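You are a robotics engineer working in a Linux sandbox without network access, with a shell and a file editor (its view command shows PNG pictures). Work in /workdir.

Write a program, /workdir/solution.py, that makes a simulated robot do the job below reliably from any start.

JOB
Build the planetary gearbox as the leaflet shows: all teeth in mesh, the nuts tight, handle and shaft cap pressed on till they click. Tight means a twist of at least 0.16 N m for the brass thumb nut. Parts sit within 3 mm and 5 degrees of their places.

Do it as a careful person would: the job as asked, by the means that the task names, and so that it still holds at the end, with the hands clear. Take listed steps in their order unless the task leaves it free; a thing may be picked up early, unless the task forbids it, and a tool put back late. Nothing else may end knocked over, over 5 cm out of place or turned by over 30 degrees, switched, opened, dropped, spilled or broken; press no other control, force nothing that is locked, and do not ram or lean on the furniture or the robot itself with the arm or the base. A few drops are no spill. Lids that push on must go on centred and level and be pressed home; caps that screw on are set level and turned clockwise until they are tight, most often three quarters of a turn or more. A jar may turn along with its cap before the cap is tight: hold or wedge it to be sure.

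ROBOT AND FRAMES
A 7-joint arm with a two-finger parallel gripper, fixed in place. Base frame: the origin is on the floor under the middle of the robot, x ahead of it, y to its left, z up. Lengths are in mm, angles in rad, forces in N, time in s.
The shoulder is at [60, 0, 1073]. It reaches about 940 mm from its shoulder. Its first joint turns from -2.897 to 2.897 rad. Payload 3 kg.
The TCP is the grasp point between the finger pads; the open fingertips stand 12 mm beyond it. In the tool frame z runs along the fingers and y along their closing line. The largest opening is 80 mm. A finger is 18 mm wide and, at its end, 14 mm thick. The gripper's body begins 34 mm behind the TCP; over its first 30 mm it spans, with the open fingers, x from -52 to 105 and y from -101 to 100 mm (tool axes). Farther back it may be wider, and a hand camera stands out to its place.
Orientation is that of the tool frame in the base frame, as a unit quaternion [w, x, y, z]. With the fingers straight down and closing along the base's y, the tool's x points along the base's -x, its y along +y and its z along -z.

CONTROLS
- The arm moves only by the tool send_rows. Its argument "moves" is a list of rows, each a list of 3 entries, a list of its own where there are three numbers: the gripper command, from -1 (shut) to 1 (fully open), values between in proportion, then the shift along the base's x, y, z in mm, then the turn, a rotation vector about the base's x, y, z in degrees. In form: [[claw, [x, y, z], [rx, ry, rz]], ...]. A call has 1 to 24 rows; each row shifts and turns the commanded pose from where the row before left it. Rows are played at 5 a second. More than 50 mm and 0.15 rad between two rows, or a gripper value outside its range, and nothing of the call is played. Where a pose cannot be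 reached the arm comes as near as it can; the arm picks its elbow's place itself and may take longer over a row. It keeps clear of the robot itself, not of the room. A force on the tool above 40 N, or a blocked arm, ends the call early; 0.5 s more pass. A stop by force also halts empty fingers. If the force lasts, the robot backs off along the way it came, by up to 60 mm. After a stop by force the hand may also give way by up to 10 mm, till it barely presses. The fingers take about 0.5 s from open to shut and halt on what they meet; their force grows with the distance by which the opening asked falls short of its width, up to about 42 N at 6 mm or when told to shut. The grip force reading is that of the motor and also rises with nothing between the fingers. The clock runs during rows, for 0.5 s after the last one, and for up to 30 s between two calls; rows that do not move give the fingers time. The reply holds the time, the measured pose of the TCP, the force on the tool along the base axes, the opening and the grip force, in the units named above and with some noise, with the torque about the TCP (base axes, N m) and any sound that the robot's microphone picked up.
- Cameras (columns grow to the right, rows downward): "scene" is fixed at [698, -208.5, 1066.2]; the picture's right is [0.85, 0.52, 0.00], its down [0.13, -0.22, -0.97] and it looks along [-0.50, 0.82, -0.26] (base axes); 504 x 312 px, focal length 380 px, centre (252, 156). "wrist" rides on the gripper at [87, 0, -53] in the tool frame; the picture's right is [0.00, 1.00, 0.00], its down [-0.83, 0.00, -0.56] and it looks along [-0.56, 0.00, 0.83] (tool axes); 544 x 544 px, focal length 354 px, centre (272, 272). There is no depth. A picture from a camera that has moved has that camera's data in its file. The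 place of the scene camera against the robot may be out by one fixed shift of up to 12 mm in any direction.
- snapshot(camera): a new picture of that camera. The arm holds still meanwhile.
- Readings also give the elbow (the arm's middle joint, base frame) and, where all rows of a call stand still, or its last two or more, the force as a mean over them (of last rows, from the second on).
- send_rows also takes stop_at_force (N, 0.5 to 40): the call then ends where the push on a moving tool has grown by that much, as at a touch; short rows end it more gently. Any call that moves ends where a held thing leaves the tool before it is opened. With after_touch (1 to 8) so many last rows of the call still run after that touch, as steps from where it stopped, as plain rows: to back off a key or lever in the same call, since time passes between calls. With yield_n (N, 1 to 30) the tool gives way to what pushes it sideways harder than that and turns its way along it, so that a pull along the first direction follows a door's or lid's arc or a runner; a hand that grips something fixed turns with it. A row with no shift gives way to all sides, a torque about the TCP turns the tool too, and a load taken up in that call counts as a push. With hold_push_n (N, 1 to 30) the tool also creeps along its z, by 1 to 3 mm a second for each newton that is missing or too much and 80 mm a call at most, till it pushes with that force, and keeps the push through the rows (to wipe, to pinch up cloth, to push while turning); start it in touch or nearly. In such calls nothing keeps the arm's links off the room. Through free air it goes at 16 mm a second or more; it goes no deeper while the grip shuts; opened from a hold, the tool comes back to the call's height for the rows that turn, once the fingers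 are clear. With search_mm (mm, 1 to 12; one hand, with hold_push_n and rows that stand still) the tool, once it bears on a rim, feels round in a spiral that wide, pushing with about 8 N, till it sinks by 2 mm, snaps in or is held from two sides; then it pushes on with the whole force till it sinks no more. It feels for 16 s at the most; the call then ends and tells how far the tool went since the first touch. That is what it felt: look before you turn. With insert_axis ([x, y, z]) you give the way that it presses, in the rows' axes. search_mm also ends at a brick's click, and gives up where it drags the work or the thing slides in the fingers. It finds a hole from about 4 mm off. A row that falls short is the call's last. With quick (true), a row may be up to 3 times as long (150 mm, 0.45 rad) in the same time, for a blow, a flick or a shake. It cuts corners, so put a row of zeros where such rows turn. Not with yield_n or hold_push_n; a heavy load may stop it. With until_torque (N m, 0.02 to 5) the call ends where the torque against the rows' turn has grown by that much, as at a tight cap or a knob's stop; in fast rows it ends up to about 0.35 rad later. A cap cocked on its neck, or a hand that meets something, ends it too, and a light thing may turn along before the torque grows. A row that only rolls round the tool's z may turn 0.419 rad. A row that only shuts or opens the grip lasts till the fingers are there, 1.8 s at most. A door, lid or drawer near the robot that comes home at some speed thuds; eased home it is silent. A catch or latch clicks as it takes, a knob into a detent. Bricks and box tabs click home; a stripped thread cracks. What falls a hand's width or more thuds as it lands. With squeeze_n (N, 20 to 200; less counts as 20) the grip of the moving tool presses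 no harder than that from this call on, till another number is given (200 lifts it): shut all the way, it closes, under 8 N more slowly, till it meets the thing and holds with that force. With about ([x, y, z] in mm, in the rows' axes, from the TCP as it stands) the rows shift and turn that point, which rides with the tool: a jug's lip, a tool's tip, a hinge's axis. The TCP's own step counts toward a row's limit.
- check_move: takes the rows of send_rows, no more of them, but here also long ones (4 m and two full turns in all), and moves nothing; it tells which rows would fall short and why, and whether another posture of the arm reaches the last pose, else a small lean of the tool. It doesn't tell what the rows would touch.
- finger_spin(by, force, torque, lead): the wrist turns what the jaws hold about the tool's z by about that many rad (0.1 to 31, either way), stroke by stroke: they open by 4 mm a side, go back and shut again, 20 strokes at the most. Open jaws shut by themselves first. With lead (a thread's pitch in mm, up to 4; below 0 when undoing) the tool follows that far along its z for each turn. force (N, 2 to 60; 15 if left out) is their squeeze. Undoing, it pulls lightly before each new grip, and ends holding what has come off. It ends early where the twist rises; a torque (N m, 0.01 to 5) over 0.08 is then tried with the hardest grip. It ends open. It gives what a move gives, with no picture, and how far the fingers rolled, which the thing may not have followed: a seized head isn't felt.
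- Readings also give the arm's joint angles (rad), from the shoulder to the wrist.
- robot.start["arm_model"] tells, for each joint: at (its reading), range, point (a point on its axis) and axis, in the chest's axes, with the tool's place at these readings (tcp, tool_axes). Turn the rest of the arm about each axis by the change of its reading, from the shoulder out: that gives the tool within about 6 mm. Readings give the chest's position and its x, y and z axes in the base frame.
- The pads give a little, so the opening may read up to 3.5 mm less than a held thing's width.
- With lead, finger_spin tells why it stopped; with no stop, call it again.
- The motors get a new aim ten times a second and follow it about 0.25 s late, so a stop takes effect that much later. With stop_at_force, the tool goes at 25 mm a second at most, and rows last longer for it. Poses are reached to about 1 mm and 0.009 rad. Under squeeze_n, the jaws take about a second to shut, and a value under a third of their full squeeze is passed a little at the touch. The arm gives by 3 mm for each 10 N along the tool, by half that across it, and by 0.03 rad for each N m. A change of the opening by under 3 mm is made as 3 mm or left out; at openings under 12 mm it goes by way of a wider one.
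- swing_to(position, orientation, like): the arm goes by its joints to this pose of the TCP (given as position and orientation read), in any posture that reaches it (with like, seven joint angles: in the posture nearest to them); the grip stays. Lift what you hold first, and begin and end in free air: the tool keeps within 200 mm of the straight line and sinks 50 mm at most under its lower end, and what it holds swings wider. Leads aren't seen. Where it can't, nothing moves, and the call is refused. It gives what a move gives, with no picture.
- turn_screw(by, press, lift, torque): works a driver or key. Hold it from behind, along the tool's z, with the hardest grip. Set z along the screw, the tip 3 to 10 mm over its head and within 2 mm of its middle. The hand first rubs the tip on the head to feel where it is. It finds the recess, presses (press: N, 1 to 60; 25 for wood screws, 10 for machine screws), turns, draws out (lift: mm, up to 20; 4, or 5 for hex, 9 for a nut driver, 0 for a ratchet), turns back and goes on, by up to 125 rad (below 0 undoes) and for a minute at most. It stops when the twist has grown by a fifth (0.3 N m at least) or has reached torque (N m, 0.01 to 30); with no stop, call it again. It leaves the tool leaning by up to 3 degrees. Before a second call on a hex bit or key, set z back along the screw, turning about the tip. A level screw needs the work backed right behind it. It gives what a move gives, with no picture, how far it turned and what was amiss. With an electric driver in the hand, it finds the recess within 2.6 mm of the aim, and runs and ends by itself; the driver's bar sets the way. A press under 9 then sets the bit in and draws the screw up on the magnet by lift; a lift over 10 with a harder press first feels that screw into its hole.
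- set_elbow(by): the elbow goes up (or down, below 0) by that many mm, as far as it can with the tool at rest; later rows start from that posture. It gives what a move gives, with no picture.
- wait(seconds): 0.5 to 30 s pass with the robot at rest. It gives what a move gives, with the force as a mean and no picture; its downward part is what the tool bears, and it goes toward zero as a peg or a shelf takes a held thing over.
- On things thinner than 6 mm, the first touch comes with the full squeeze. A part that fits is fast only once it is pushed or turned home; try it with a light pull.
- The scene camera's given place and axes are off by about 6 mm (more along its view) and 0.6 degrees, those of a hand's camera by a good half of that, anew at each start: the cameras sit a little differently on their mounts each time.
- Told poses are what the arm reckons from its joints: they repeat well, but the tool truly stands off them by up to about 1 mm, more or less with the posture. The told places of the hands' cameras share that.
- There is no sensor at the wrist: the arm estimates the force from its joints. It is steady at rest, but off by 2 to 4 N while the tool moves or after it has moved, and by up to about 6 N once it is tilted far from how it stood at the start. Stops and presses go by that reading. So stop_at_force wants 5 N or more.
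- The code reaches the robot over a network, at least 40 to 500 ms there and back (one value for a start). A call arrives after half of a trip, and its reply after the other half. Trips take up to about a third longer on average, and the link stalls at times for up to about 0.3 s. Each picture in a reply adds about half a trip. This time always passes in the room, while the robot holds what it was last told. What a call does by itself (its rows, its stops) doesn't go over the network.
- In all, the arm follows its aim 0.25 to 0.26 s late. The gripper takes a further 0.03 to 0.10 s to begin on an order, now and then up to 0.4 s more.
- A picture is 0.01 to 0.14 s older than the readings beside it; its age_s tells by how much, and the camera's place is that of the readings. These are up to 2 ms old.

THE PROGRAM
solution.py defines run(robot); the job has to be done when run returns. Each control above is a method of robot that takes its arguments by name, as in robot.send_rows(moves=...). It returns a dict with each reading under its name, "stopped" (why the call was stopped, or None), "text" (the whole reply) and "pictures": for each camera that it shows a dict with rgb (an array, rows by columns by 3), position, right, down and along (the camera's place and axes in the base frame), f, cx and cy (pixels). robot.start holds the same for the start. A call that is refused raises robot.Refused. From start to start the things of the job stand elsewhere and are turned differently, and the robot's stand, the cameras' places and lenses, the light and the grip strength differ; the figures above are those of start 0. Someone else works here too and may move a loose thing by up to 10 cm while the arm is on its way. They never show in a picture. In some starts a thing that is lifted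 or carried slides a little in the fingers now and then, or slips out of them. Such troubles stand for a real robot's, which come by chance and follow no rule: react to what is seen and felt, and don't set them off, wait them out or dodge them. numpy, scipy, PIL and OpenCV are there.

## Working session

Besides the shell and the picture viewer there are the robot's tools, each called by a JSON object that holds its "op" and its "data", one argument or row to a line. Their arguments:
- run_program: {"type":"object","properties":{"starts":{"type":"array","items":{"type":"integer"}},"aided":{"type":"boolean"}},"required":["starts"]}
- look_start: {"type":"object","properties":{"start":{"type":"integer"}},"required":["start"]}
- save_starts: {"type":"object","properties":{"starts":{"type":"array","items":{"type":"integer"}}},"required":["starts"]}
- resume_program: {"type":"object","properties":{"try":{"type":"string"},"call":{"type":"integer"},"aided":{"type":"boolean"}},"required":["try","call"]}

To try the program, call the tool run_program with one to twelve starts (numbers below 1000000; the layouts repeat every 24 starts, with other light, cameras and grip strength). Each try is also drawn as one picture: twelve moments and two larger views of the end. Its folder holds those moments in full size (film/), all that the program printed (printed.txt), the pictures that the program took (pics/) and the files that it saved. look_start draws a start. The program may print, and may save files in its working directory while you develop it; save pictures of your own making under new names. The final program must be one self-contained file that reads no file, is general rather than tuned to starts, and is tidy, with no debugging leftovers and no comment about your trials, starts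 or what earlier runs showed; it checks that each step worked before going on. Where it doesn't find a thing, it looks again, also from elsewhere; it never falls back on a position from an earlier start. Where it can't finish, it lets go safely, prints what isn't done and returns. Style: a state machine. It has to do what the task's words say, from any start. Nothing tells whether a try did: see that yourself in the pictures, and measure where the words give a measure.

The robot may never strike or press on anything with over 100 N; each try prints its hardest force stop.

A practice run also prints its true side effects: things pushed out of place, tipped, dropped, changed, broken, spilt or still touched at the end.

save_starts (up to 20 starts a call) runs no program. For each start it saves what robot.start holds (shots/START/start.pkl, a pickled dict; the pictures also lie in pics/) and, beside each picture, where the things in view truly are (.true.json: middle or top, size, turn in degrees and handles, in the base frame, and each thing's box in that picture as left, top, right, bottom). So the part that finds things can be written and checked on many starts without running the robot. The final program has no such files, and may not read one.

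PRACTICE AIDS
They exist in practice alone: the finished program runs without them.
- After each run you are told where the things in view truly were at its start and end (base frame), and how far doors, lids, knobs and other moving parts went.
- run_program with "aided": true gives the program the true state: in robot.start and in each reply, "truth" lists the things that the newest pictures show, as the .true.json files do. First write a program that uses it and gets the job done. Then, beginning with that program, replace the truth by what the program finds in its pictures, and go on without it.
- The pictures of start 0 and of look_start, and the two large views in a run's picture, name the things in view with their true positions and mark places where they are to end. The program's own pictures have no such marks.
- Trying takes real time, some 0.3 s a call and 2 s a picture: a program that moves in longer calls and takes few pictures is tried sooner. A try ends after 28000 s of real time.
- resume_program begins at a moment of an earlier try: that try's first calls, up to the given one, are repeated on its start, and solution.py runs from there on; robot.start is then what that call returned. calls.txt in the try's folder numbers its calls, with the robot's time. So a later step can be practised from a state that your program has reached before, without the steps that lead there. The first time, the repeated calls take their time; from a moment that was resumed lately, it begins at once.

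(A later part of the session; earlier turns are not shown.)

```bash
cd /workdir; sed -n 1,520p dev/m7_job.py
```

```text
# ----------------------------------------------------------------------------------------------
# The job, as a state machine: each state is a method that returns the next one.
# ----------------------------------------------------------------------------------------------

SURE, LIKELY = 0.5, 0.36
NUT_TWIST, NUT_TURNS, PITCH = 0.25, 6, 1.0
PRESSED = {BEARING: 12, CAP: 0, HANDLE: 0}  # the push fits, and the opening of the fingers that press them home
SNUG = (*PRESSED, NUT)  # the parts that have to meet their seat within a millimetre


class Dropped(Exception):
    """The part has left the fingers."""


class Stuck(Exception):
    """The job cannot go on."""


class Part:
    """A loose part, and the grasps that have failed on it."""

    def __init__(self, kind, pose):
        self.kind, self.pose = kind, pose
        self.failed, self.ends_known = [], kind.shape not in (CAP, HANDLE)

    @property
    def middle(self):
        return apply(self.pose, self.kind.shape.middle)


class Job:
    def __init__(self, robot):
        self.robot, self.arm = robot, Arm(robot)
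        self.box = self.room = None
        self.loose = []
        self.part = self.grasp = self.width = None  # the part in work, the tool's pose on it and its width there
        self.held = self.taken = None  # the part's pose in the tool frame, as last seen and as it was gripped
        self.last_held = self.last_seen = None
        self.views, self.turned = [], 0  # the pictures of the seat, and the turn that the carrier is to be given
        self.seated_tool, self.drop = None, 0.0  # the tool's pose with the part seated, and how far the hand stays above it
        self.started = self.fastened = self.hexagon_seen = False
        self.setbacks = self.misses = 0
        self.doubts = []

    def run(self):
        state = self.find_foot
        state = getattr(self, "first", state)  # dev
        while state:
            checkpoint(self, state)  # dev
            note("=====", state.__name__, self.box and self.box.done < len(self.box.steps) and self.box.step.kind.name, self.arm.reply["clock"], "call", CALLS[0])  # dev
            try:
                state = state()
            except Dropped:
                note("DROPPED")  # dev
                self.held, self.last_seen = None, self.arm.pose[:3, 3]
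                state = self.search
            except (Stuck, self.robot.Refused) as reason:
                print("Stopped:", reason)
                state = self.withdraw if state != self.withdraw else self.report

    # --- States: finding things ---------------------------------------------------------------

    def find_foot(self):
        """Finds the foot, from the scene picture or by looking round, and calibrates the hand camera on it."""
        arm = self.arm
        sight_fingers(arm.camera, [View(self.robot.start["pictures"]["wrist"], arm.camera, arm.gap)])
        scene = View(self.robot.start["pictures"]["scene"], Camera(), None)
        places = [foot[:3, 3] for foot in self.feet_in(scene, arm.shoulder, 900, 30)[:2]]
        for place in places + [arm.around(640, bearing, TABLE) for bearing in (45, 0, 90, -45, 135, -90)]:
            self.go(self.over(place, 220, 0, -10, 70))
            view = arm.look()
            for foot in self.feet_in(view, place, 330, 9)[:2]:
                foot, _ = best_of(FOOT, [foot @ turn("z", a) for a in range(-60, 60, 3)], grid(4, 1), [view])
                foot, share = fit(FOOT, foot, [view], [4, 4, 2, 0.5, 0.5, 3])
                if share > SURE:
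                    self.box = Gearbox(level(foot))
                    return self.survey
        raise Stuck("the foot was not found")

    def survey(self):
        """Looks at the foot from four sides and over the table on both sides of it."""
        arm, centre = self.arm, self.box.foot[:3, 3]
        close = []
        for roll, opening in ((150, 60), (70, 25), (-70, 45), (0, 80)):
            arm.opening = opening
            self.go(self.over(centre, 160, roll, 0, 10))
            close.append(arm.look())
        sight_fingers(arm.camera, close)
        self.box.foot = calibrate(arm.camera, close, self.box.foot)
        rim = apply(self.box.foot, [polar(r, a) for r in (98, 104) for a in range(0, 360, 6)])
        arm.camera.white = np.median(np.vstack([v.read(v.project(rim[v.shows(rim)])) for v in close]), 0)
        views = self.sweep(((-110, -15, (-130, -260, -380)), (20, -5, (-320, -170, 0, 170, 320, 440)), (-110, -15, (370, 250, 130))))
        self.box = Gearbox(calibrate(arm.camera, close + [v for v in views if v.shows(centre)], self.box.foot))
        note("FOOT", self.box.foot[:3, 3], yaw_of(self.box.foot), "mount", difference(arm.camera.mount, NOMINAL_MOUNT), arm.camera.white)  # dev
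        self.room = Surroundings(close + views, self.box.foot)
        for kind in KINDS.values():
            self.detect(kind, views, centre, 560, [self.room.table + BOARD + min(0.6 * kind.shape.top, 16)])
        return self.choose

    def search(self):
        """Looks for a part that was dropped or moved: first where it was last seen, then all over the table."""
        self.setback("it cannot be found")
        self.started = self.fastened = False
        arm, kind, centre = self.arm, self.box.step.kind, self.last_seen
        self.loose = [part for part in self.loose if part is not self.part]
        arm.opening = 80
        views = []
        for radius, stands in ((150, ((150, -50, 0, 30), (190, 40, -15, 40), (150, 0, -15, 110))),
                               (240, ((200, -80, 0, 0), (200, 80, 0, 0), (220, 0, -20, 160)))):
            for height, roll, lean, back in stands if centre is not None else ():
                self.go(self.over(centre, height, roll, lean, back))
                views.append(arm.look())
            if views:
                self.locate_gearbox(views)
                if self.detect(kind, views, centre, radius, self.room.table + np.arange(8, 90, 12), True):
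                    return self.choose
        for rows in (((-110, -15, (-380, -260, -130, 130, 250, 370)), (20, -5, (440, 320, 170, 0, -170, -320))),
                     ((-190, -15, (-480, -330, -180, 0, 180, 330, 480)), (-40, -5, (580, 500, -450, -540)))):
            views += self.sweep(rows)
            self.locate_gearbox(views)
            if self.detect(kind, views, self.box.foot[:3, 3], 660, self.room.table + np.array([8, 20, 40]), True):
                return self.choose
        raise Stuck(f"no {kind.name} was found")

    # --- States: taking a part ----------------------------------------------------------------

    def choose(self):
        """Picks the loose part for the next step, and a grasp that suits its seat too."""
        box, shape = self.box, self.box.step.kind.shape
        if box.done == len(box.steps):
            return self.inspect
        parts = [part for part in self.loose if part.kind is box.step.kind]
        for part in parts:
            if not self.started and (self.is_started(part.pose) or self.is_seated(part.pose)):
                self.loose.remove(part)
                if shape not in SNUG:
                    return self.finish(part.pose)
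                self.part, self.started = part, True
        if self.started:
            return self.regrip if shape is NUT else self.press
        if not parts:
            self.part = self.last_seen = None
            return self.search
        fallen = [part for part in parts if apart(part.pose, box.foot) < 88]
        if shape in (BEARING, RING) and not fallen:
            self.turned = self.carrier_turn()
            if self.turned or np.linalg.norm(box.tip) > 2:
                return self.steer
        if shape is CRANK and not self.hexagon_seen:
            return self.sight_hexagon
        plans = [(plan, part) for part in fallen or parts for plan in [self.plan(part)] if plan]
        if plans:
            (_, self.grasp, self.width), self.part = min(plans, key=lambda item: item[0][0])
            return self.approach if self.part.ends_known else self.tell_ends
        self.turned = self.freeing_turn(fallen[0]) if fallen and shape is BEARING else 0
        if self.turned:
            return self.steer
        if not any(part.failed for part in parts):
            raise Stuck(f"the hand cannot get at the {parts[0].kind.name}")
        for part in parts:
            part.failed = []
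        return self.choose

    def sight_hexagon(self):
        """Measures the turn of the sun's hexagon, which the crank will hide."""
        arm, box, views = self.arm, self.box, []
        arm.opening = 80
        for roll in (60, -30):
            self.go(self.over(box.foot[:3, 3], 135, roll, 0, 0))
            views.append(arm.look())
        self.locate_gearbox(views)
        self.hexagon_seen = box.measure_hexagon(views)
        if not self.hexagon_seen:
            self.setback("the sun's hexagon cannot be made out")
        return self.choose

    def tell_ends(self):
        """Finds out at which end of the cap or the handle the hole is."""
        arm, part = self.arm, self.part
        shape, ends = part.kind.shape, {}
        arm.opening = 80
        for height, outward in ((shape.top, 1), (0, -1)):
            normal = outward * part.pose[:3, 2]
            stands = [self.aimed(part.middle, 135, yaw, lean) for yaw in range(0, 360, 15) for lean in (0, -15)]
            stands = [(unit(apply(tool, NOMINAL_MOUNT[:3, 3]) - part.middle) @ normal - abs(arm.posture(tool)[3]) / 2000, tool)
                      for tool in stands if self.reaches(tool) and overlap(tool, hand_boxes(80), self.obstacles(), 8) < -5]
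            facing, tool = max(stands, key=lambda stand: stand[0], default=(0, None))
            if facing > 0.35:
                self.go(tool)
                view = arm.look()
                if not self.resight(view):
                    return self.search
                if part.pose[:3, 2] @ normal * outward < 0.9:
                    self.setback("it keeps moving")
                    return self.choose
                ends[outward] = hollowness(view, part.pose, height)
        note("ENDS", ends)  # dev
        if ends.get(1, 0.2) > ends.get(-1, 0.2):
            part.pose = tidied(part.kind, part.pose @ shift(2 * shape.middle) @ turn("x", 180))
        part.ends_known = True
        return self.choose

    def approach(self):
        """Looks at the part from above, comes down round it and looks again. A round part is first seen from the side."""
        arm, part = self.arm, self.part
        kind, before, hover = part.kind, part.pose, shift(0, 0, 48) @ self.grasp
        arm.opening = min(80, self.width + 34)
        self.go(hover if kind.period else self.rolled(hover))
        views = [arm.look()]
        if not self.resight(views[0]):
            return self.search
        change = difference(part.pose, before)
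        if np.linalg.norm(change[:3]) > 7 or np.linalg.norm(swing(part.pose[:3, 2], before[:3, 2])) > 9:
            self.setback("it keeps moving")
            return self.choose
        arm.opening = min(80, self.width + 13)
        if not kind.period:
            self.go(hover)
        arm.trim(shift(0, 0, 32) @ self.grasp_now(before))
        if arm.trim(shift(0, 0, 5) @ self.grasp_now(before), 4, stop_at_force=8):
            views.append(arm.look())
            tilt = 0.4 if tilt_of(part.pose) < 2 else 3
            spin = 3 if kind.period or tilt > 1 else 0.01
            part.pose, share = fit(kind.shape, part.pose, views, [3, 3, 3, tilt, tilt, spin], self.neighbours(part), 7)
            note("DOWN", difference(part.pose, before), share, part.pose[:3, 3]); mark(views[1], "down", [(kind.shape, part.pose)])  # dev
            if share < LIKELY - 0.06:
                self.last_seen = part.middle
                arm.rise(40)
                return self.search
            grasp = self.grasp_now(before)
            if arm.trim(grasp, 2.5, stop_at_force=8) or arm.pose[2, 3] - grasp[2, 3] < 1.5:
                self.grasp = grasp
                return self.take
        self.setback("the fingers meet something on their way to it")
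        part.failed.append(self.grasp)
        arm.rise(40)
        return self.choose

    def take(self):
        """Shuts the fingers on the part, which centres it between them, and lifts it."""
        arm, part = self.arm, self.part
        held = shift(0, -(inverse(arm.pose) @ self.grasp)[1, 3], 0) @ inverse(arm.pose) @ part.pose
        arm.grip(0)
        if not -5 < arm.gap - self.width < 3:
            part.failed.append(self.grasp)
            self.last_seen = part.middle
            arm.grip(self.width + 13)
            arm.rise(40)
            return self.search
        self.held = self.taken = held
        self.loose.remove(part)
        self.misses = 0
        arm.rise(14, 4)
        self.check_grip()
        return self.carry

    # --- States: putting it in its place ------------------------------------------------------

    def carry(self):
        """Takes the part to above its seat, clear of the gearbox wherever that may stand. A snug seat is first seen from the side."""
        step, place = self.box.step, self.placing(self.held, self.width)
        if not place:
            return self.set_down
        self.seated_tool, self.views = self.box.seat(step, place[1]) @ inverse(self.held), []
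        above = shift(0, 0, 94 - step.height) @ self.seated_tool
        self.go(self.rolled(above) if step.kind.shape in SNUG else above)
        return self.align

    def align(self):
        """Measures the seat and the held part in one picture, and brings the part just over the seat."""
        arm, box, step = self.arm, self.box, self.box.step
        view, snug = arm.look(), step.kind.shape in SNUG
        view.load = [(step.kind.shape, view.tool @ self.held)]
        self.views = self.views[:snug] + [view]
        if not box.measure(self.views):
            self.setback("the gearbox cannot be made out")
            self.refind_gearbox()
            return self.carry
        if not self.resight_held(view):
            self.setback("it does not sit well in the fingers")
            return self.set_down
        mark(view, "align", box.bodies() + [(step.kind.shape, view.tool @ self.held)])  # dev
        place = self.placing(self.held, self.width, self.seated_tool)
        if not place:
            return self.set_down
        _, twist, self.drop = place
        self.seated_tool = box.seat(step, twist) @ inverse(self.held)
        offset = difference(arm.pose, self.seated_tool)
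        note("OFFSET", offset, "drop", self.drop)  # dev
        far = np.linalg.norm(offset[:2]) > 8 or np.linalg.norm(offset[3:]) > 10
        if far:
            if not snug or len(self.views) > 1:
                self.setback("its seat keeps moving")
            self.go(shift(0, 0, 94 - step.height) @ self.seated_tool)
        if self.left() > step.depth + 22:
            arm.trim(shift(0, 0, self.left() - 3) @ self.seated_tool)
            clear = arm.trim(shift(0, 0, step.depth + 7) @ self.seated_tool, 5, stop_at_force=10)
            self.check_grip()
            return self.align if clear else self.back_off
        if far:
            return self.align
        for height in (5.5, 4, 2.5, 1.2):
            arm.trim(shift(0, 0, step.depth + height) @ self.seated_tool)
            self.check_grip()
            if apart(arm.pose, self.seated_tool) < (0.3 if snug else 0.5):
                break
        note("AIMED", difference(arm.pose, self.seated_tool))  # dev
        return self.start if step.kind.shape in PRESSED else self.lower

    def lower(self):
        """Lets the part down onto its shaft, pin or posts as far as the hand can follow it, feeling for the hole and the mesh."""
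        arm, step = self.arm, self.box.step
        shape, entered = step.kind.shape, max(step.depth - 6, self.drop)
        self.descend(entered, 1.5, 8)
        if self.left() > step.depth - 2.5 and shape not in (PLANET, CRANK):
            arm.feel(8, -UP)
            self.check_grip()
            self.seated_tool = shift(*difference(arm.pose, self.seated_tool)[:2], 0) @ self.seated_tool
            self.descend(entered, 1.5, 8)
        if self.left() > step.depth - 2.5 and shape is not CRANK:
            return self.back_off
        if shape is NUT:
            return self.spin
        goal = self.seated_tool
        centre = shift((goal @ self.held)[:3, 3])
        twists = {PLANET: (4, 8, 12), SUN: (4, 8, 12), CRANK: (5, 10, 16, 22, 28)}.get(shape, ())
        for twist in (0, 0, *(sign * size for size in twists for sign in (1, -1))):
            if twist:
                arm.rise(2)
                self.seated_tool = centre @ turn("z", twist) @ inverse(centre) @ goal
                arm.trim(shift(0, 0, self.left()) @ self.seated_tool)
            self.descend(self.drop or -1, 3, 12)
            if self.left() < self.drop + 2.2:
                return self.release
        return self.back_off

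    def back_off(self):
        """Lifts a part that did not go down, to look at it again."""
        self.setback("it does not go onto its seat")
        self.misses, self.hexagon_seen = self.misses + 1, False
        self.arm.rise(max(self.box.step.depth + 8 - self.left(), 5), 5)
        self.check_grip()
        if self.misses > (1 if self.box.step is self.box.crank else 2):
            return self.set_down
        return self.carry if self.box.step.kind.shape in SNUG else self.align

    def spin(self):
        """Runs the nut down its stud with a light grip, in strokes as long as the wrist and the room allow."""
        arm, self.held = self.arm, None
        first, angle, turned = arm.aim, 0.0, 0.0
        back, forth = (self.free_roll(first, self.width + 10, limit) for limit in (-330, 330))
        while turned < 360 * NUT_TURNS and forth - back > 90:
            if turned or forth < 60:
                arm.roll(first, angle, back, self.width + 10)
                angle = back
            stroke = min(forth - angle, max(360 * NUT_TURNS - turned, 30))
            turned += stroke
            first = shift(0, 0, -PITCH * stroke / 360) @ first
            arm.roll(first, angle, angle + stroke, self.width - 2)
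            angle += stroke
        arm.roll(first, angle, 0, self.width + 10)
        return self.tighten

    def regrip(self):
        """Brings the open fingers round a nut that sits on its stud."""
        arm, box, step = self.arm, self.box, self.box.step
        point, yaw, self.width = step.kind.grips[0]
        self.last_held = inverse(hand(point, yaw) @ shift(0, 0, -FINGERTIP))
        place = self.placing(self.last_held, self.width + 6)
        if not place:
            raise Stuck("the hand cannot get at the nut")
        arm.opening = self.width + 12
        self.go(shift(0, 0, 35) @ box.seat(step, place[1]) @ inverse(self.last_held))
        pose, share = self.sight_on_seat([arm.look()])
        if share < LIKELY or not self.is_started(pose):
            self.last_seen = pose[:3, 3]
            return self.search
        self.seated_tool = box.seat(step, place[1]) @ inverse(self.last_held)
        for height in (25, max(self.misfit(pose)[1], 0)):
            arm.trim(shift(0, 0, height) @ self.seated_tool, 4, stop_at_force=8)
        return self.tighten

    def tighten(self):
        """Turns the nut on until the twist has risen to the wanted torque."""
        arm = self.arm
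        for _ in range(4):
            reply = arm.call("finger_spin", by=25, force=15, torque=NUT_TWIST, lead=PITCH)
            if reply["stopped"] or self.left() < -3:
                break
        arm.opening = arm.gap
        self.fastened = "torque" in (reply["stopped"] or "")
        return self.retreat

    def start(self):
        """Pushes a bearing, the cap or the handle on until it stays there, following the carrier if that tips."""
        arm, box, step = self.arm, self.box, self.box.step
        self.descend(step.depth - 1.8, 1.5, 8)
        self.rock(box.pressed_tip())
        axis, touch = box.seat(step)[:3, 2], arm.pose
        if self.misses:
            self.listen(arm.feel(12, -axis))
            self.check_grip()
        for force in (9, 13, 17):
            if np.linalg.norm(arm.pose[:3, 3] - touch[:3, 3]) < 6 and not self.fastened:
                self.listen(arm.push(force, 1.2, -axis))
                self.check_grip()
        arm.push(4, 1.6, -axis)
        view = arm.look()
        view.load = [(step.kind.shape, view.tool @ self.held)]
        box.measure([view])
        self.resight_held(view)
        aside, height, tilt = self.misfit(arm.pose @ self.held)
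        note("STARTED", np.array([aside, height, tilt])); mark(view, "start", box.bodies() + [(step.kind.shape, view.tool @ self.held)])  # dev
        if not self.fastened and (height > step.depth - 3.2 or tilt > 12 and height > step.depth - 5):
            self.rock(0.55 * box.tip)
            return self.back_off
        self.held, self.started = None, True
        arm.grip(self.width + 10)
        arm.line(shift(18 * axis) @ arm.aim, 6)
        box.tip = 0.55 * box.tip
        return self.press

    def press(self):
        """Pushes the started part home with the fingertips."""
        arm, box, step = self.arm, self.box, self.box.step
        shape, plan = step.kind.shape, self.pressing(arm.pose)
        if not plan:
            if shape is not BEARING:
                raise Stuck(f"the hand cannot press the {step.kind.name} home")
            self.turned = self.carrier_turn()
            return self.steer
        arm.opening, touch = PRESSED[shape], plan[1]
        self.go(shift(0, 0, step.depth + 18) @ box.seat(step) @ touch)
        pose, share = self.sight_on_seat([arm.look()])
        aside, height, tilt = self.misfit(pose)
        if share < LIKELY - 0.06 or aside > 2.8 or tilt > 20:
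            self.last_seen = pose[:3, 3]
            return self.search
        for clearance in (9, 3, 0.5):
            arm.trim(box.seat(step) @ shift(0, 0, height + clearance) @ touch, 6, stop_at_force=12)
        self.rock(box.pressed_tip())
        seat = box.seat(step)
        self.seated_tool, self.last_held = seat @ touch, inverse(touch)
        for force in (23, 30, 30):
            self.listen(arm.push(force, 2.4, -seat[:3, 2]))
            note("PRESSED", self.left(), self.fastened)  # dev
            if self.fastened or shape is BEARING and self.left() < 0.3:
                break
        arm.push(4, 1.6, -seat[:3, 2])
        arm.line(shift((step.depth + 4) * seat[:3, 2]) @ arm.aim, 5)
        box.tip = 0.55 * box.tip
        return self.retreat

    def steer(self):
        """Takes the carrier by a pin, sets it level and turns it to where the next step needs it."""
        arm, box = self.arm, self.box
        self.setback("the carrier does not stay where it is put")
        turned, on_pin = self.turned, self.steering(self.turned)
        arm.opening = 18
        self.go(shift(0, 0, 28) @ box.seat(box.carrier) @ on_pin)
        before = box.seat(box.carrier) @ on_pin
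        if not box.measure([arm.look()]) or apart(before, box.seat(box.carrier) @ on_pin) > 12:
            self.refind_gearbox()
            return self.choose
        if all([arm.trim(box.seat(box.carrier) @ shift(0, 0, height) @ on_pin, 6, stop_at_force=8) for height in (13, 0)]):
            if np.linalg.norm(box.tip) > 2:
                arm.grip(0)
                self.rock(0 * UP)
            arm.grip(12)
            if turned:
                angles = np.linspace(0, turned + np.copysign(3, turned), 2 + abs(turned) // 6)[1:]
                arm.play([box.motion(box.tip, angle) @ arm.aim for angle in angles])
                box.angle += turned
        arm.grip(18)
        arm.rise(40, 10)
        box.measure([arm.look()])
        return self.choose

    def release(self):
        self.held = None
        self.arm.grip(self.width + 6)
        return self.retreat

    def retreat(self):
        self.arm.rise(max(35, 92 - self.box.step.height - self.left()), 10)
        self.arm.grip(80)
        return self.check

    def check(self):
        """Makes sure by sight that the part sits in its place, and that it has clicked or is tight if it has to."""
        arm, box, step = self.arm, self.box, self.box.step
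        views = [arm.look()]
        twist = yaw_of(inverse(box.seat(step)) @ self.seated_tool @ self.last_held)
        while True:
            pose, share = self.sight_on_seat(views, twist)
            clicked = self.fastened and step.kind.shape in PRESSED and self.is_started(pose) and self.misfit(pose)[1] < 3
            if share > LIKELY and (clicked or self.is_seated(pose)):
                if self.fastened or step.kind.shape not in (NUT, CAP, HANDLE):
                    return self.finish(pose)
                if self.started and self.misses > 0:
                    self.doubts.append(f"the {step.kind.name} is down, but was not felt or heard to be fast")
                    return self.finish(pose)
            if share > LIKELY and self.is_started(pose):
                self.setback("it does not go home")
                self.started, self.misses = True, self.misses + 1
                return self.choose
            if len(views) == 2:
                self.last_seen = pose[:3, 3]
                return self.search
            self.go(self.over(pose[:3, 3], 140, 50 if arm.posture(arm.pose)[3] < 0 else -50, 0, 0))
            views.append(arm.look())

    def finish(self, pose):
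        self.box.add(pose)
        self.part, self.setbacks, self.started, self.fastened = None, 0, False, False
        return self.choose

    def set_down(self):
```

```bash
cd /workdir; sed -n 520,980p dev/m7_job.py
```

```text
    def set_down(self):
        """Puts the held part on a free spot of a board, as upright as the hand can get it, to take it anew."""
        arm, part = self.arm, self.part
        self.setback("it cannot be held in a way that fits")
        rest = self.resting(self.held, self.width, arm.pose[:3, 3])
        if not rest:
            raise Stuck(f"there is no place to put the {part.kind.name} down")
        self.put_down(rest[1])
        pose = rest[1] @ self.last_held
        self.last_seen = apply(pose, part.kind.shape.middle)
        if tilt_of(tidied(part.kind, pose)) > 30:
            return self.search
        part.pose = level(tidied(part.kind, pose))
        part.pose[2, 3], part.failed = self.room.table + BOARD, []
        self.loose.append(part)
        return self.choose

    # --- States: the end ----------------------------------------------------------------------

    def inspect(self):
        """Looks the finished gearbox over from two sides."""
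        arm, box, views = self.arm, self.box, []
        for roll in (-45, 45):
            self.go(self.over(box.foot[:3, 3], 165, roll, 0, 10))
            views.append(arm.look())
        self.locate_gearbox(views)
        bodies = box.bodies()
        for k, step in enumerate(box.steps, 1):
            if step.height > 50:
                shape, seat = bodies[k]
                pose, share = fit(shape, seat, views, [1, 1, 1, 1, 1, 2 if step.kind.period else 0.01], bodies[:k] + bodies[k + 1:], 4)
                error = difference(pose, seat)
                note("INSPECT", step.kind.name, error, share); mark(views[1], "inspect", bodies[::-1])  # dev
                if share < LIKELY - 0.06 or np.linalg.norm(error[:3]) > 3 or tilt_of(pose) > 5:
                    self.doubts.append(f"the {step.kind.name} is not seen in its place at the end")
        return self.withdraw

    def withdraw(self):
        """Puts down what is still in the fingers and takes the hand away."""
        arm = self.arm
        try:
            if self.held is not None:
                arm.rise(max(0, self.room.table + 95 - lowest(self.part.kind.shape, arm.pose @ self.held)), 5)
                rest = self.resting(self.held, self.width, arm.pose[:3, 3])
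                if rest:
                    self.put_down(rest[1])
        except Dropped:
            self.held = None
        arm.rise(max(0, TABLE + 170 - arm.pose[2, 3]), 10)
        return self.report

    def report(self):
        box = self.box or Gearbox()
        left = [step.kind.name for step in box.steps[box.done:]]
        print("Not fitted: " + ", ".join(left) + "." if left else "All parts of the gearbox are fitted.")
        for doubt in self.doubts:
            print("Not made sure of:", doubt)

    # --- Seeing -------------------------------------------------------------------------------

    def feet_in(self, view, centre, radius, spread):
        """Rough poses of the foot that a view suggests, the likeliest first."""
        points = [p for p in propose(BASE, [view], centre, radius, [TABLE + 8]) if 300 < self.arm.range(p) < 880 and view.shows(p)]
        found = [best_of(FOOT, [shift(*p[:2], TABLE) @ turn("z", a) for a in range(0, 120, 10)], grid(spread, spread / 9), [view])
                 for p in points[:10]]
        return [pose for pose, _ in sorted(found, key=lambda item: -item[1])]

    def locate_gearbox(self, views):
        """Follows the gearbox in those views that show it, also if it was pushed aside."""
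        box = self.box
        views = nearest_views(views, box.foot[:3, 3], 2)
        if not views or box.measure(views):
            return
        for foot in self.feet_in(views[0], box.foot[:3, 3], 200, 9)[:2]:
            foot[2, 3] = self.room.table
            turns = [shift(foot[:3, 3] - box.foot[:3, 3]) @ box.foot @ turn("z", a) for a in range(-60, 60, 2)]
            foot, _ = best_of(FOOT, turns, grid(4, 1), views, [(s, shift(foot[:3, 3] - box.foot[:3, 3]) @ p) for s, p in box.bodies()[1:]])
            before, box.foot = box.foot, foot
            if box.measure(views):
                return
            box.foot = before

    def refind_gearbox(self):
        views = []
        for roll in (-40, 40):
            self.go(self.over(self.box.foot[:3, 3], 200, roll, -10, 40))
            views.append(self.arm.look())
        self.locate_gearbox(views)

    def detect(self, kind, views, centre, radius, heights, tumbled=False):
        """Adds to the loose parts those of a kind that the views show and that are not yet known."""
        wanted = kind.count - sum(item.kind is kind for item in self.loose + self.box.seated)
        known = self.box.bodies() + [(part.kind.shape, part.pose) for part in self.loose]
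        taken = cloud([body for body in known if body[0] is not FOOT])
        found, tried = [], 0
        for point in propose(kind, views, centre, radius, heights):
            near = nearest_views(views, point)
            if (len(near) < 2 or self.room.covers(point) or not tumbled and apart(point, self.box.foot) < 95
                    or kind.period <= 60 and np.linalg.norm(taken - point, axis=1).min(initial=99) < 6):
                continue
            others = [body for body in known if apart(body[1], point) < body[0].radius + 110]
            pose, share = recognise(kind, near, point, others, tumbled)
            tried += 1
            if share > LIKELY and self.can_rest(kind, pose, taken):
                found.append((share, Part(kind, pose)))
            note("  seen", kind.name, point, share, pose is not None and (pose[:3, 3], round(tilt_of(pose)), self.can_rest(kind, pose, taken)))  # dev
            if sum(share > 0.6 for share, _ in found) >= wanted or tried >= wanted + 6:
                break
        new = []
        for _, part in sorted(found, key=lambda item: -item[0]):
            if len(new) < wanted and all(np.linalg.norm(part.middle - other.middle) > 12 for other in new):
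                new.append(part)
        self.loose += new
        note("DETECT", kind.name, [(p.pose[:3, 3], round(tilt_of(p.pose))) for p in new])  # dev
        return new

    def can_rest(self, kind, pose, taken):
        """Tells whether a pose is one that something supports, and no other part's place."""
        height, middle = lowest(kind.shape, pose) - self.room.table, apply(pose, kind.shape.middle)
        on_gearbox = apart(middle, self.box.foot) < 90 + kind.shape.radius
        inside = kind.shape.contains(apply(inverse(pose), taken)).sum()
        return -4 < height < (95 if on_gearbox else 30) and inside < 25

    def neighbours(self, part):
        bodies = self.box.bodies() + [(other.kind.shape, other.pose) for other in self.loose if other is not part]
        return [body for body in bodies if apart(body[1], part.pose) < body[0].radius + 100]

    def resight(self, view):
        """Refines the pose of the part in work from near by. Tells whether it is still about there."""
        part, kind, others = self.part, self.part.kind, self.neighbours(self.part)
        self.last_seen = part.middle
        flat = tilt_of(part.pose) < 2.5
        pose, _ = best_of(kind.shape, [level(part.pose) if flat else part.pose], grid(5, 0.7), [view], others)
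        tilt = 0.3 if flat else 4
        pose, share = fit(kind.shape, pose, [view], [2, 2, 1.5, tilt, tilt, 4 if kind.period or not flat else 0.01], others, 4)
        note("RESIGHT", difference(pose, part.pose), share, colour_score(kind, pose[None], [view])); mark(view, "hover", [(kind.shape, pose)])  # dev
        if share < LIKELY + 0.06:
            other, better = recognise(kind, [view], part.middle, others)
            if better > share + 0.08:
                pose, share, part.ends_known = other, better, kind.shape not in (CAP, HANDLE)
        part.pose = pose
        return share > LIKELY

    def resight_held(self, view):
        """Measures how the part sits in the fingers: as it was gripped, or else swivelled and slid along or across them."""
        kind, others, view.load = self.part.kind, self.box.bodies(), []
        across, spin = (1, 2) if kind.period else (0.3, 0.01)
        pose, share = fit(kind.shape, view.tool @ self.taken, [view], [across, 0.5, 1, 0.7, 1.5, spin], others, 5, view.tool)
        note("HELD", difference(inverse(view.tool) @ pose, self.taken), share)  # dev
        angles = np.linspace(-1, 1, 17) * (40 if kind.period <= 60 else 20)
        turns = [view.tool @ shift(0, 0, 7) @ turn("y", a) @ shift(0, 0, -7) @ self.taken for a in angles]
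        taken = self.taken  # dev
        for reach, sigma, margin in ((0.7, 0.6, 0.05), (8.4, 3, 0.09)):
            if share < 0.7 - margin * 2:
                shifts = [(x, 0, z) for x in np.arange(-reach, reach + 0.1, 0.7) for z in np.arange(-8, 10.1, 0.6)]
                slid, _ = best_of(kind.shape, turns, np.array(shifts) @ view.tool[:3, :3].T, [view], others)
                slid, better = fit(kind.shape, slid, [view], [sigma, 0.5, 3, 1.5, 6, spin], others, 4, view.tool)
                note("SLID", reach, difference(inverse(view.tool) @ slid, taken), better)  # dev
                if better > share + margin:
                    pose, share, self.taken = slid, better, inverse(view.tool) @ slid
        if share > 0.25:
            self.held = inverse(view.tool) @ pose
        view.load = [(kind.shape, view.tool @ self.held)]
        return share > 0.25

    def sight_on_seat(self, views, twist=0.0):
        """Measures the gearbox and the next part, somewhere on the way down to its seat. Gives its pose and the fit's share."""
        box, step = self.box, self.box.step
        shape, period = step.kind.shape, step.kind.period
        box.measure(views, [(shape, box.seat(step, twist))])
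        turns = [box.seat(step, twist + a) for a in (range(-12, 13, 3) if period else [0])]
        pose, _ = best_of(shape, turns, np.outer(np.arange(-2, step.depth, 0.7), turns[0][:3, 2]), views, box.bodies())
        pose, share = fit(shape, pose, views, [0.4, 0.4, 1, 1.5, 1.5, 3 if period else 0.01], box.bodies(), 3)
        note("ON SEAT", difference(pose, box.seat(step, twist)), share); mark(views[-1], "check", box.bodies() + [(shape, pose)])  # dev
        return pose, share

    def misfit(self, pose):
        """How far the next part stands aside from its seat's axis and above its seat, and its tilt."""
        error = inverse(self.box.seat(self.box.step)) @ tidied(self.box.step.kind, pose)
        return np.linalg.norm(error[:2, 3]), error[2, 3], tilt_of(error)

    def is_seated(self, pose):
        aside, height, tilt = self.misfit(pose)
        return aside < 2.2 and -3.5 < height < (1.3 if self.box.step.kind.shape in PRESSED else 2.2) and tilt < 4.5

    def is_started(self, pose):
        aside, height, tilt = self.misfit(pose)
        return self.box.step.kind.shape in SNUG and aside < 2.5 and -3.5 < height < self.box.step.depth - 1 and tilt < 15

    # --- Planning -----------------------------------------------------------------------------

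    def obstacles(self, but=None):
        bodies = self.box.bodies() + [(part.kind.shape, part.pose) for part in self.loose if part is not but]
        return np.vstack([cloud(bodies), self.room.points])

    def reaches(self, tool, spare=3):
        length, roll = self.arm.slack(tool)
        return length > spare and roll > 14

    def strain(self, tool):
        """A cost for poses that lean, or are near the end of the arm's reach or of the wrist's roll."""
        length, roll = self.arm.slack(tool)
        return (0.25 * tilt_of(tool @ FINGERS_DOWN) + 0.7 * max(0, 18 - length) + 0.2 * max(0, 40 - roll)
                + 0.02 * abs(self.arm.posture(tool)[3]))

    def plan(self, part):
        """The cheapest grasp on a part, as cost, pose of the tool and width."""
        points, own = self.obstacles(part), apply(part.pose, part.kind.shape.cloud)
        points = points[np.abs(points[:, :2] - part.middle[:2]).max(1) < 300]
        options = [(self.strain(tool), tool, width) for tool, width in grasps(part.kind, part.pose)
                   if self.reaches(tool) and self.reaches(shift(0, 0, 60) @ tool)
                   and all(np.linalg.norm(difference(tool, failed) / [9, 9, 9, 25, 25, 25]) > 1 for failed in part.failed)]
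        best, weighed = None, 0
        for cost, tool, width in sorted(options, key=lambda option: option[0]):
            if best and (cost > best[0] or weighed > 40):
                break
            boxes = hand_boxes(width + 13)
            margin = next((m for m in (9, 5, 2) if overlap(tool, boxes, points, m) < 0), None)
            if margin and underside(tool, BODY_BOXES) > self.room.table + BOARD and overlap(tool, BODY_BOXES, own, 2) < 0:
                held = inverse(tool) @ part.pose
                onward = self.placing(held, width) or self.resting(held, width, part.middle, part)
                weighed += part.kind.period > 0 or tilt_of(part.pose) > 25 or 8
                if onward and (not best or cost + 9 - margin + onward[0] < best[0]):
                    best = cost + 9 - margin + onward[0], tool, width
        note("PLAN", part.kind.name, best and (round(best[0], 1), self.arm.posture(best[1])))  # dev
        return best

    def placing(self, held, width, near=None):
        """The cheapest way to seat a held part, as cost, twist and the height from which it has to slide down."""
        box, step = self.box, self.box.step
        points = np.vstack([cloud(box.bodies()[:1 if step.kind.shape is BEARING else None]), self.room.leaflet])
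        boxes, options = hand_boxes(width + (10 if step.kind.shape in PRESSED else 6)), []
        for twist, cost in box.twists():
            if near is not None and not step.kind.period:
                twist += wrap(yaw_of(inverse(box.seat(step)) @ near @ held), 15)
            tool = box.seat(step, twist) @ inverse(held)
            if tool[2, 2] < (-0.997 if step.kind.shape is NUT else -0.84) and self.reaches(tool, 0) and self.reaches(shift(0, 0, 70) @ tool, 0):
                if step.kind.shape is NUT:
                    cost += 0.1 * abs(self.arm.posture(tool)[3] - 75)
                if near is not None:
                    cost += 12 * (np.linalg.norm(difference(tool, near)[3:]) > 8)
                options.append((cost + self.strain(tool), twist, tool))
        best = None
        for cost, twist, tool in sorted(options, key=lambda option: option[0]):
            if best and cost > best[0]:
                break
            if step.kind.shape is BEARING:
                tool = box.motion(box.pressed_tip()) @ shift(0, 0, 6) @ tool
                cost += self.strain(tool) if self.reaches(tool, 6) else np.inf
            drop = max(0.0, overlap(tool, boxes, points, 3 if near is None else 2))
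            cost += drop + 0.2 * max(0.0, overlap(tool, boxes, points, 7) - drop)
            if drop < (step.depth - 9 if step.depth > 20 else 0.5) and cost < (best[0] if best else np.inf):
                best = cost, twist, drop
        return best

    def pressing(self, near=None, turned=0):
        """The cheapest way to press the next part home, as cost and the tool's pose on the seated part."""
        box, step = self.box, self.box.step
        shape = step.kind.shape
        points = np.vstack([cloud([body for body in box.bodies() if body[0] not in (CARRIER, BEARING)]), self.room.leaflet])
        options = []
        for yaw in range(0, 360, 10):
            touch = hand([0, 0, shape.top + FINGERTIP], yaw)
            tool = box.motion(box.pressed_tip(), turned) @ box.seat(step) @ touch
            if self.reaches(tool, 8) and self.reaches(shift(0, 0, 60) @ tool):
                away = 0 if near is None else abs(self.arm.posture(tool)[3] - self.arm.posture(near)[3])
                options.append((self.strain(tool) + 0.05 * away, touch, tool))
        for cost, touch, tool in sorted(options, key=lambda option: option[0]):
            if overlap(tool, hand_boxes(PRESSED[shape] + 2), points, 4) < -2:
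                return cost, touch
        return None

    def carrier_turn(self):
        """How far to turn the carrier: so that the next bearing can be pressed on, and at last as the leaflet shows it."""
        if self.box.step.kind.shape is not BEARING:
            turned = round(wrap(60 - self.box.angle, 120))
            return turned if abs(turned) > 8 and self.setbacks < 3 else 0
        best = None
        for turned in sorted(range(-180, 180, 15), key=abs):
            cost = 0.05 * abs(turned) + 4 * (turned != 0)
            plan = self.pressing(None, turned) if not best or cost + 3 < best[0] else None
            if plan and (not best or cost + plan[0] < best[0]):
                best = cost + plan[0], turned
        if not best:
            raise Stuck("the hand cannot press a bearing onto the carrier")
        return best[1]

    def freeing_turn(self, part):
        """How far to turn the carrier so that the hand gets at a part that has fallen under it."""
        angle = self.box.angle
        for turned in (25, -25, 50, -50):
            self.box.angle = angle + turned
            plan, self.box.angle = self.plan(part), angle
            if plan:
                return turned
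        return 0

    def steering(self, turned):
        """The best pose of the tool on the carrier, with a free pin between the fingers, to level and turn it from."""
        box, options = self.box, []
        points = np.vstack([cloud([(FOOT, box.foot)] + [(part.kind.shape, part.pose) for part in self.loose]), self.room.leaflet])
        motions = [np.eye(4)] + [box.motion(0 * UP, angle) for angle in np.linspace(0, turned, 7)]
        for angle, yaw, lean in itertools.product(THIRDS, (0, 180, 25, -25, 155, 205), (0, 10, -10)):
            on_pin = turn("z", angle) @ hand([PIN_RADIUS, 0, 16.5], yaw, lean) @ shift(0, 0, -FINGERTIP)
            tools = [motion @ box.seat(box.carrier) @ on_pin for motion in motions]
            rolls = [self.arm.posture(tool)[3] for tool in tools]
            if all(self.reaches(tool) for tool in tools) and np.abs(np.diff(rolls)).max() < 90:
                busy = 50 * (box.step.kind.shape is BEARING and angle == box.step.angle and self.started)
                options.append((max(map(self.strain, tools)) + 4 * (yaw % 180 > 0) + 0.2 * abs(lean) + busy, on_pin, tools))
        for _, on_pin, tools in sorted(options, key=lambda option: option[0]):
            if all(overlap(tool, hand_boxes(18), points, 3) < 0 for tool in tools):
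                return on_pin
        raise Stuck("the hand cannot get at the carrier")

    def resting(self, held, width, near, part=None):
        """The cheapest way to put a held part down on a board, as cost and pose of the tool."""
        arm, room, kind = self.arm, self.room, (part or self.part).kind
        points = np.vstack([self.obstacles(part), room.boards + 2.5 * UP])
        tall = points[points[:, 2] > room.table + BOARD + 1]
        costs = (np.linalg.norm(room.spots[:, :2] - near[:2], axis=1) + 2 * np.abs(np.linalg.norm(room.spots[:, :2] - arm.shoulder[:2], axis=1) - 560)
                 - 4 * np.minimum(room.room, kind.shape.radius + 25))
        spots = []
        for spot in room.spots[np.argsort(costs)]:
            if all(apart(spot, other) > 50 for other in spots) and np.linalg.norm(tall[:, :2] - spot[:2], axis=1).min() > kind.shape.radius + 22:
                spots.append(spot)
                if len(spots) == 3:
                    break
        options = []
        for spot, lean in itertools.product(spots, (0, 8, -8, 15, -15, 20, 24, -22, -30, -38, -45)):
            tilt = tilt_of(tidied(kind, hand(spot, 0, lean) @ held))
            for roll in range(-90, 181, 45):
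                tool = hand(spot, arm.bearing(spot) + roll, lean)
                middle = apply(tool @ held, kind.shape.middle)
                tool = shift(*(spot - middle)[:2], spot[2] - lowest(kind.shape, tool @ held)) @ tool
                options.append((tilt + 0.3 * self.strain(tool), tool))
        best = None
        for cost, tool in sorted(options, key=lambda option: option[0]):
            if best and cost > best[0]:
                break
            if self.reaches(tool) and self.reaches(shift(0, 0, 60) @ tool):
                drop = max(0.0, overlap(tool, hand_boxes(width + 13), points, 3), room.table + BOARD + 1 - underside(tool, hand_boxes(20)))
                if drop < 8 and (not best or cost + 2 * drop < best[0]):
                    best = cost + 2 * drop, shift(0, 0, drop) @ tool
        return best and (best[0] + 80, best[1])

    def free_roll(self, tool, opening, limit):
        """How far toward a limit the tool can roll from a pose, within the wrist's range and clear of everything."""
        points, boxes, sign = self.obstacles(), hand_boxes(opening), np.sign(limit)
        points = points[np.linalg.norm(points[:, :2] - tool[:2, 3], axis=1) > 14]
        spare = 150 + sign * (self.arm.posture(tool)[3] - 45)
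        angles = sign * np.linspace(0, np.clip(spare, 0, abs(limit)), 16)
        return float(next((a for a, b in zip(angles, angles[1:]) if overlap(tool @ turn("z", b), boxes, points, 3) > -1), angles[-1]))

    def rolled(self, tool):
        """The same pose rolled by up to a quarter turn, for a look from the side."""
        now = self.arm.posture(self.arm.pose)[3] - self.arm.posture(tool)[3]
        angles = [self.free_roll(tool, max(self.arm.opening, self.width) + 8, limit) for limit in (80, -80)]
        angle = max(angles, key=lambda a: abs(a) - 0.1 * abs(a + now))
        return tool @ turn("z", angle)

    def grasp_now(self, before):
        """The planned grasp, carried along from the part's earlier pose to its present one."""
        return self.part.pose @ inverse(before) @ self.grasp

    def over(self, point, height, roll, lean, back):
        """A pose for looking at a point, at a height over the table and short of the point."""
        arm = self.arm
        bearing = arm.bearing(point)
        return arm.within_reach(hand(arm.around(max(arm.range(point) - back, 380), bearing, TABLE + height), bearing + roll, lean))

    @staticmethod
    def aimed(point, distance, yaw, lean):
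        """The pose of the tool whose camera looks straight at a point."""
        return hand(point, yaw, lean) @ shift(-apply(NOMINAL_MOUNT, [0, 0, distance]))

    # --- Moving -------------------------------------------------------------------------------

    def go(self, goal):
        """Travels to a pose, as low as the hand and what it holds stay well clear of everything."""
        arm = self.arm
        for _ in range(3):
            route = arm.route(arm.aim, goal)
            rises = np.array([self.headroom(tool) for tool in route])
            heights = ndimage.maximum_filter1d(np.array([tool[2, 3] for tool in route]) + rises, 3)
            corners = [arm.within_reach(shift(0, 0, max(0, height - tool[2, 3])) @ tool, 0) for tool, height in zip(route, heights)]
            if apart(arm.aim, goal) < 3 and len(route) == 2:
                corners = []
            arrived = arm.follow(corners + [goal])
            self.check_grip()
            if arrived:
                return
            arm.rise(30, 10)
        raise Stuck("the arm does not get where it should")

    def headroom(self, tool):
        """How far a pose on the way has to be raised."""
        if not self.room:
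            return 0.0
        boxes = hand_boxes(max(self.arm.gap, self.arm.opening))
        if self.held is not None:
            boxes = np.vstack([boxes, box_round(self.part.kind.shape, self.held)])
        floor = self.room.table + BOARD + 8 + max([24] + [part.kind.shape.top for part in self.loose])
        if apart(tool, self.box.foot) < 105 + (self.part.kind.shape.radius * 2 if self.held is not None else 45):
            floor = self.room.table + 94
        return max(0.0, floor - underside(tool, boxes), overlap(tool, boxes, self.obstacles(), 12) + 6)

    def sweep(self, rows):
        """Takes pictures along arcs round the shoulder, each given by range, lean and lengths from the foot."""
        arm, centre, views = self.arm, self.box.foot[:3, 3], []
        for beyond, lean, lengths in rows:
            distance = np.clip(arm.range(centre) + beyond, 380, 770)
            for length in lengths:
                bearing = arm.bearing(centre) + np.degrees(length / distance)
                self.go(arm.within_reach(hand(arm.around(distance, bearing, TABLE + 220), bearing, lean)))
                views.append(arm.look())
        return views

    def left(self):
        """How far the tool still is above the pose in which the part is seated."""
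        return self.arm.pose[2, 3] - self.seated_tool[2, 3]

    def descend(self, height, stride, force):
        if self.left() > height + 0.3:
            self.arm.trim(shift(0, 0, height) @ self.seated_tool, stride, stop_at_force=force)
            self.check_grip()

    def rock(self, tip):
        """Moves the tool along with the carrier, from its present tip to another."""
        arm, box = self.arm, self.box
        if np.linalg.norm(tip - box.tip) > 0.5:
            arm.play([box.motion(between) @ arm.aim for between in np.linspace(box.tip, tip, 7)[1:]])
            box.tip = tip

    def put_down(self, tool):
        arm = self.arm
        self.go(shift(0, 0, 12) @ tool)
        arm.trim(shift(0, 0, -1) @ tool, 2, stop_at_force=6)
        self.held = None
        arm.grip(self.width + 13)
        arm.rise(45, 10)

    def check_grip(self):
        if self.held is not None:
            self.last_held = self.held
            if self.arm.gap < min(self.width - 7, 10) or "left the tool" in (self.arm.reply["stopped"] or ""):
                raise Dropped

    def listen(self, reply):
        self.fastened |= self.box.step.kind.shape is not BEARING and "click" in reply["text"]

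    def setback(self, reason):
        self.setbacks += 1
        note("SETBACK", reason)  # dev
        if self.setbacks > 14:
            raise Stuck(f"{self.box.step.kind.name}: {reason}")


def run(robot):
    Job(robot).run()
```

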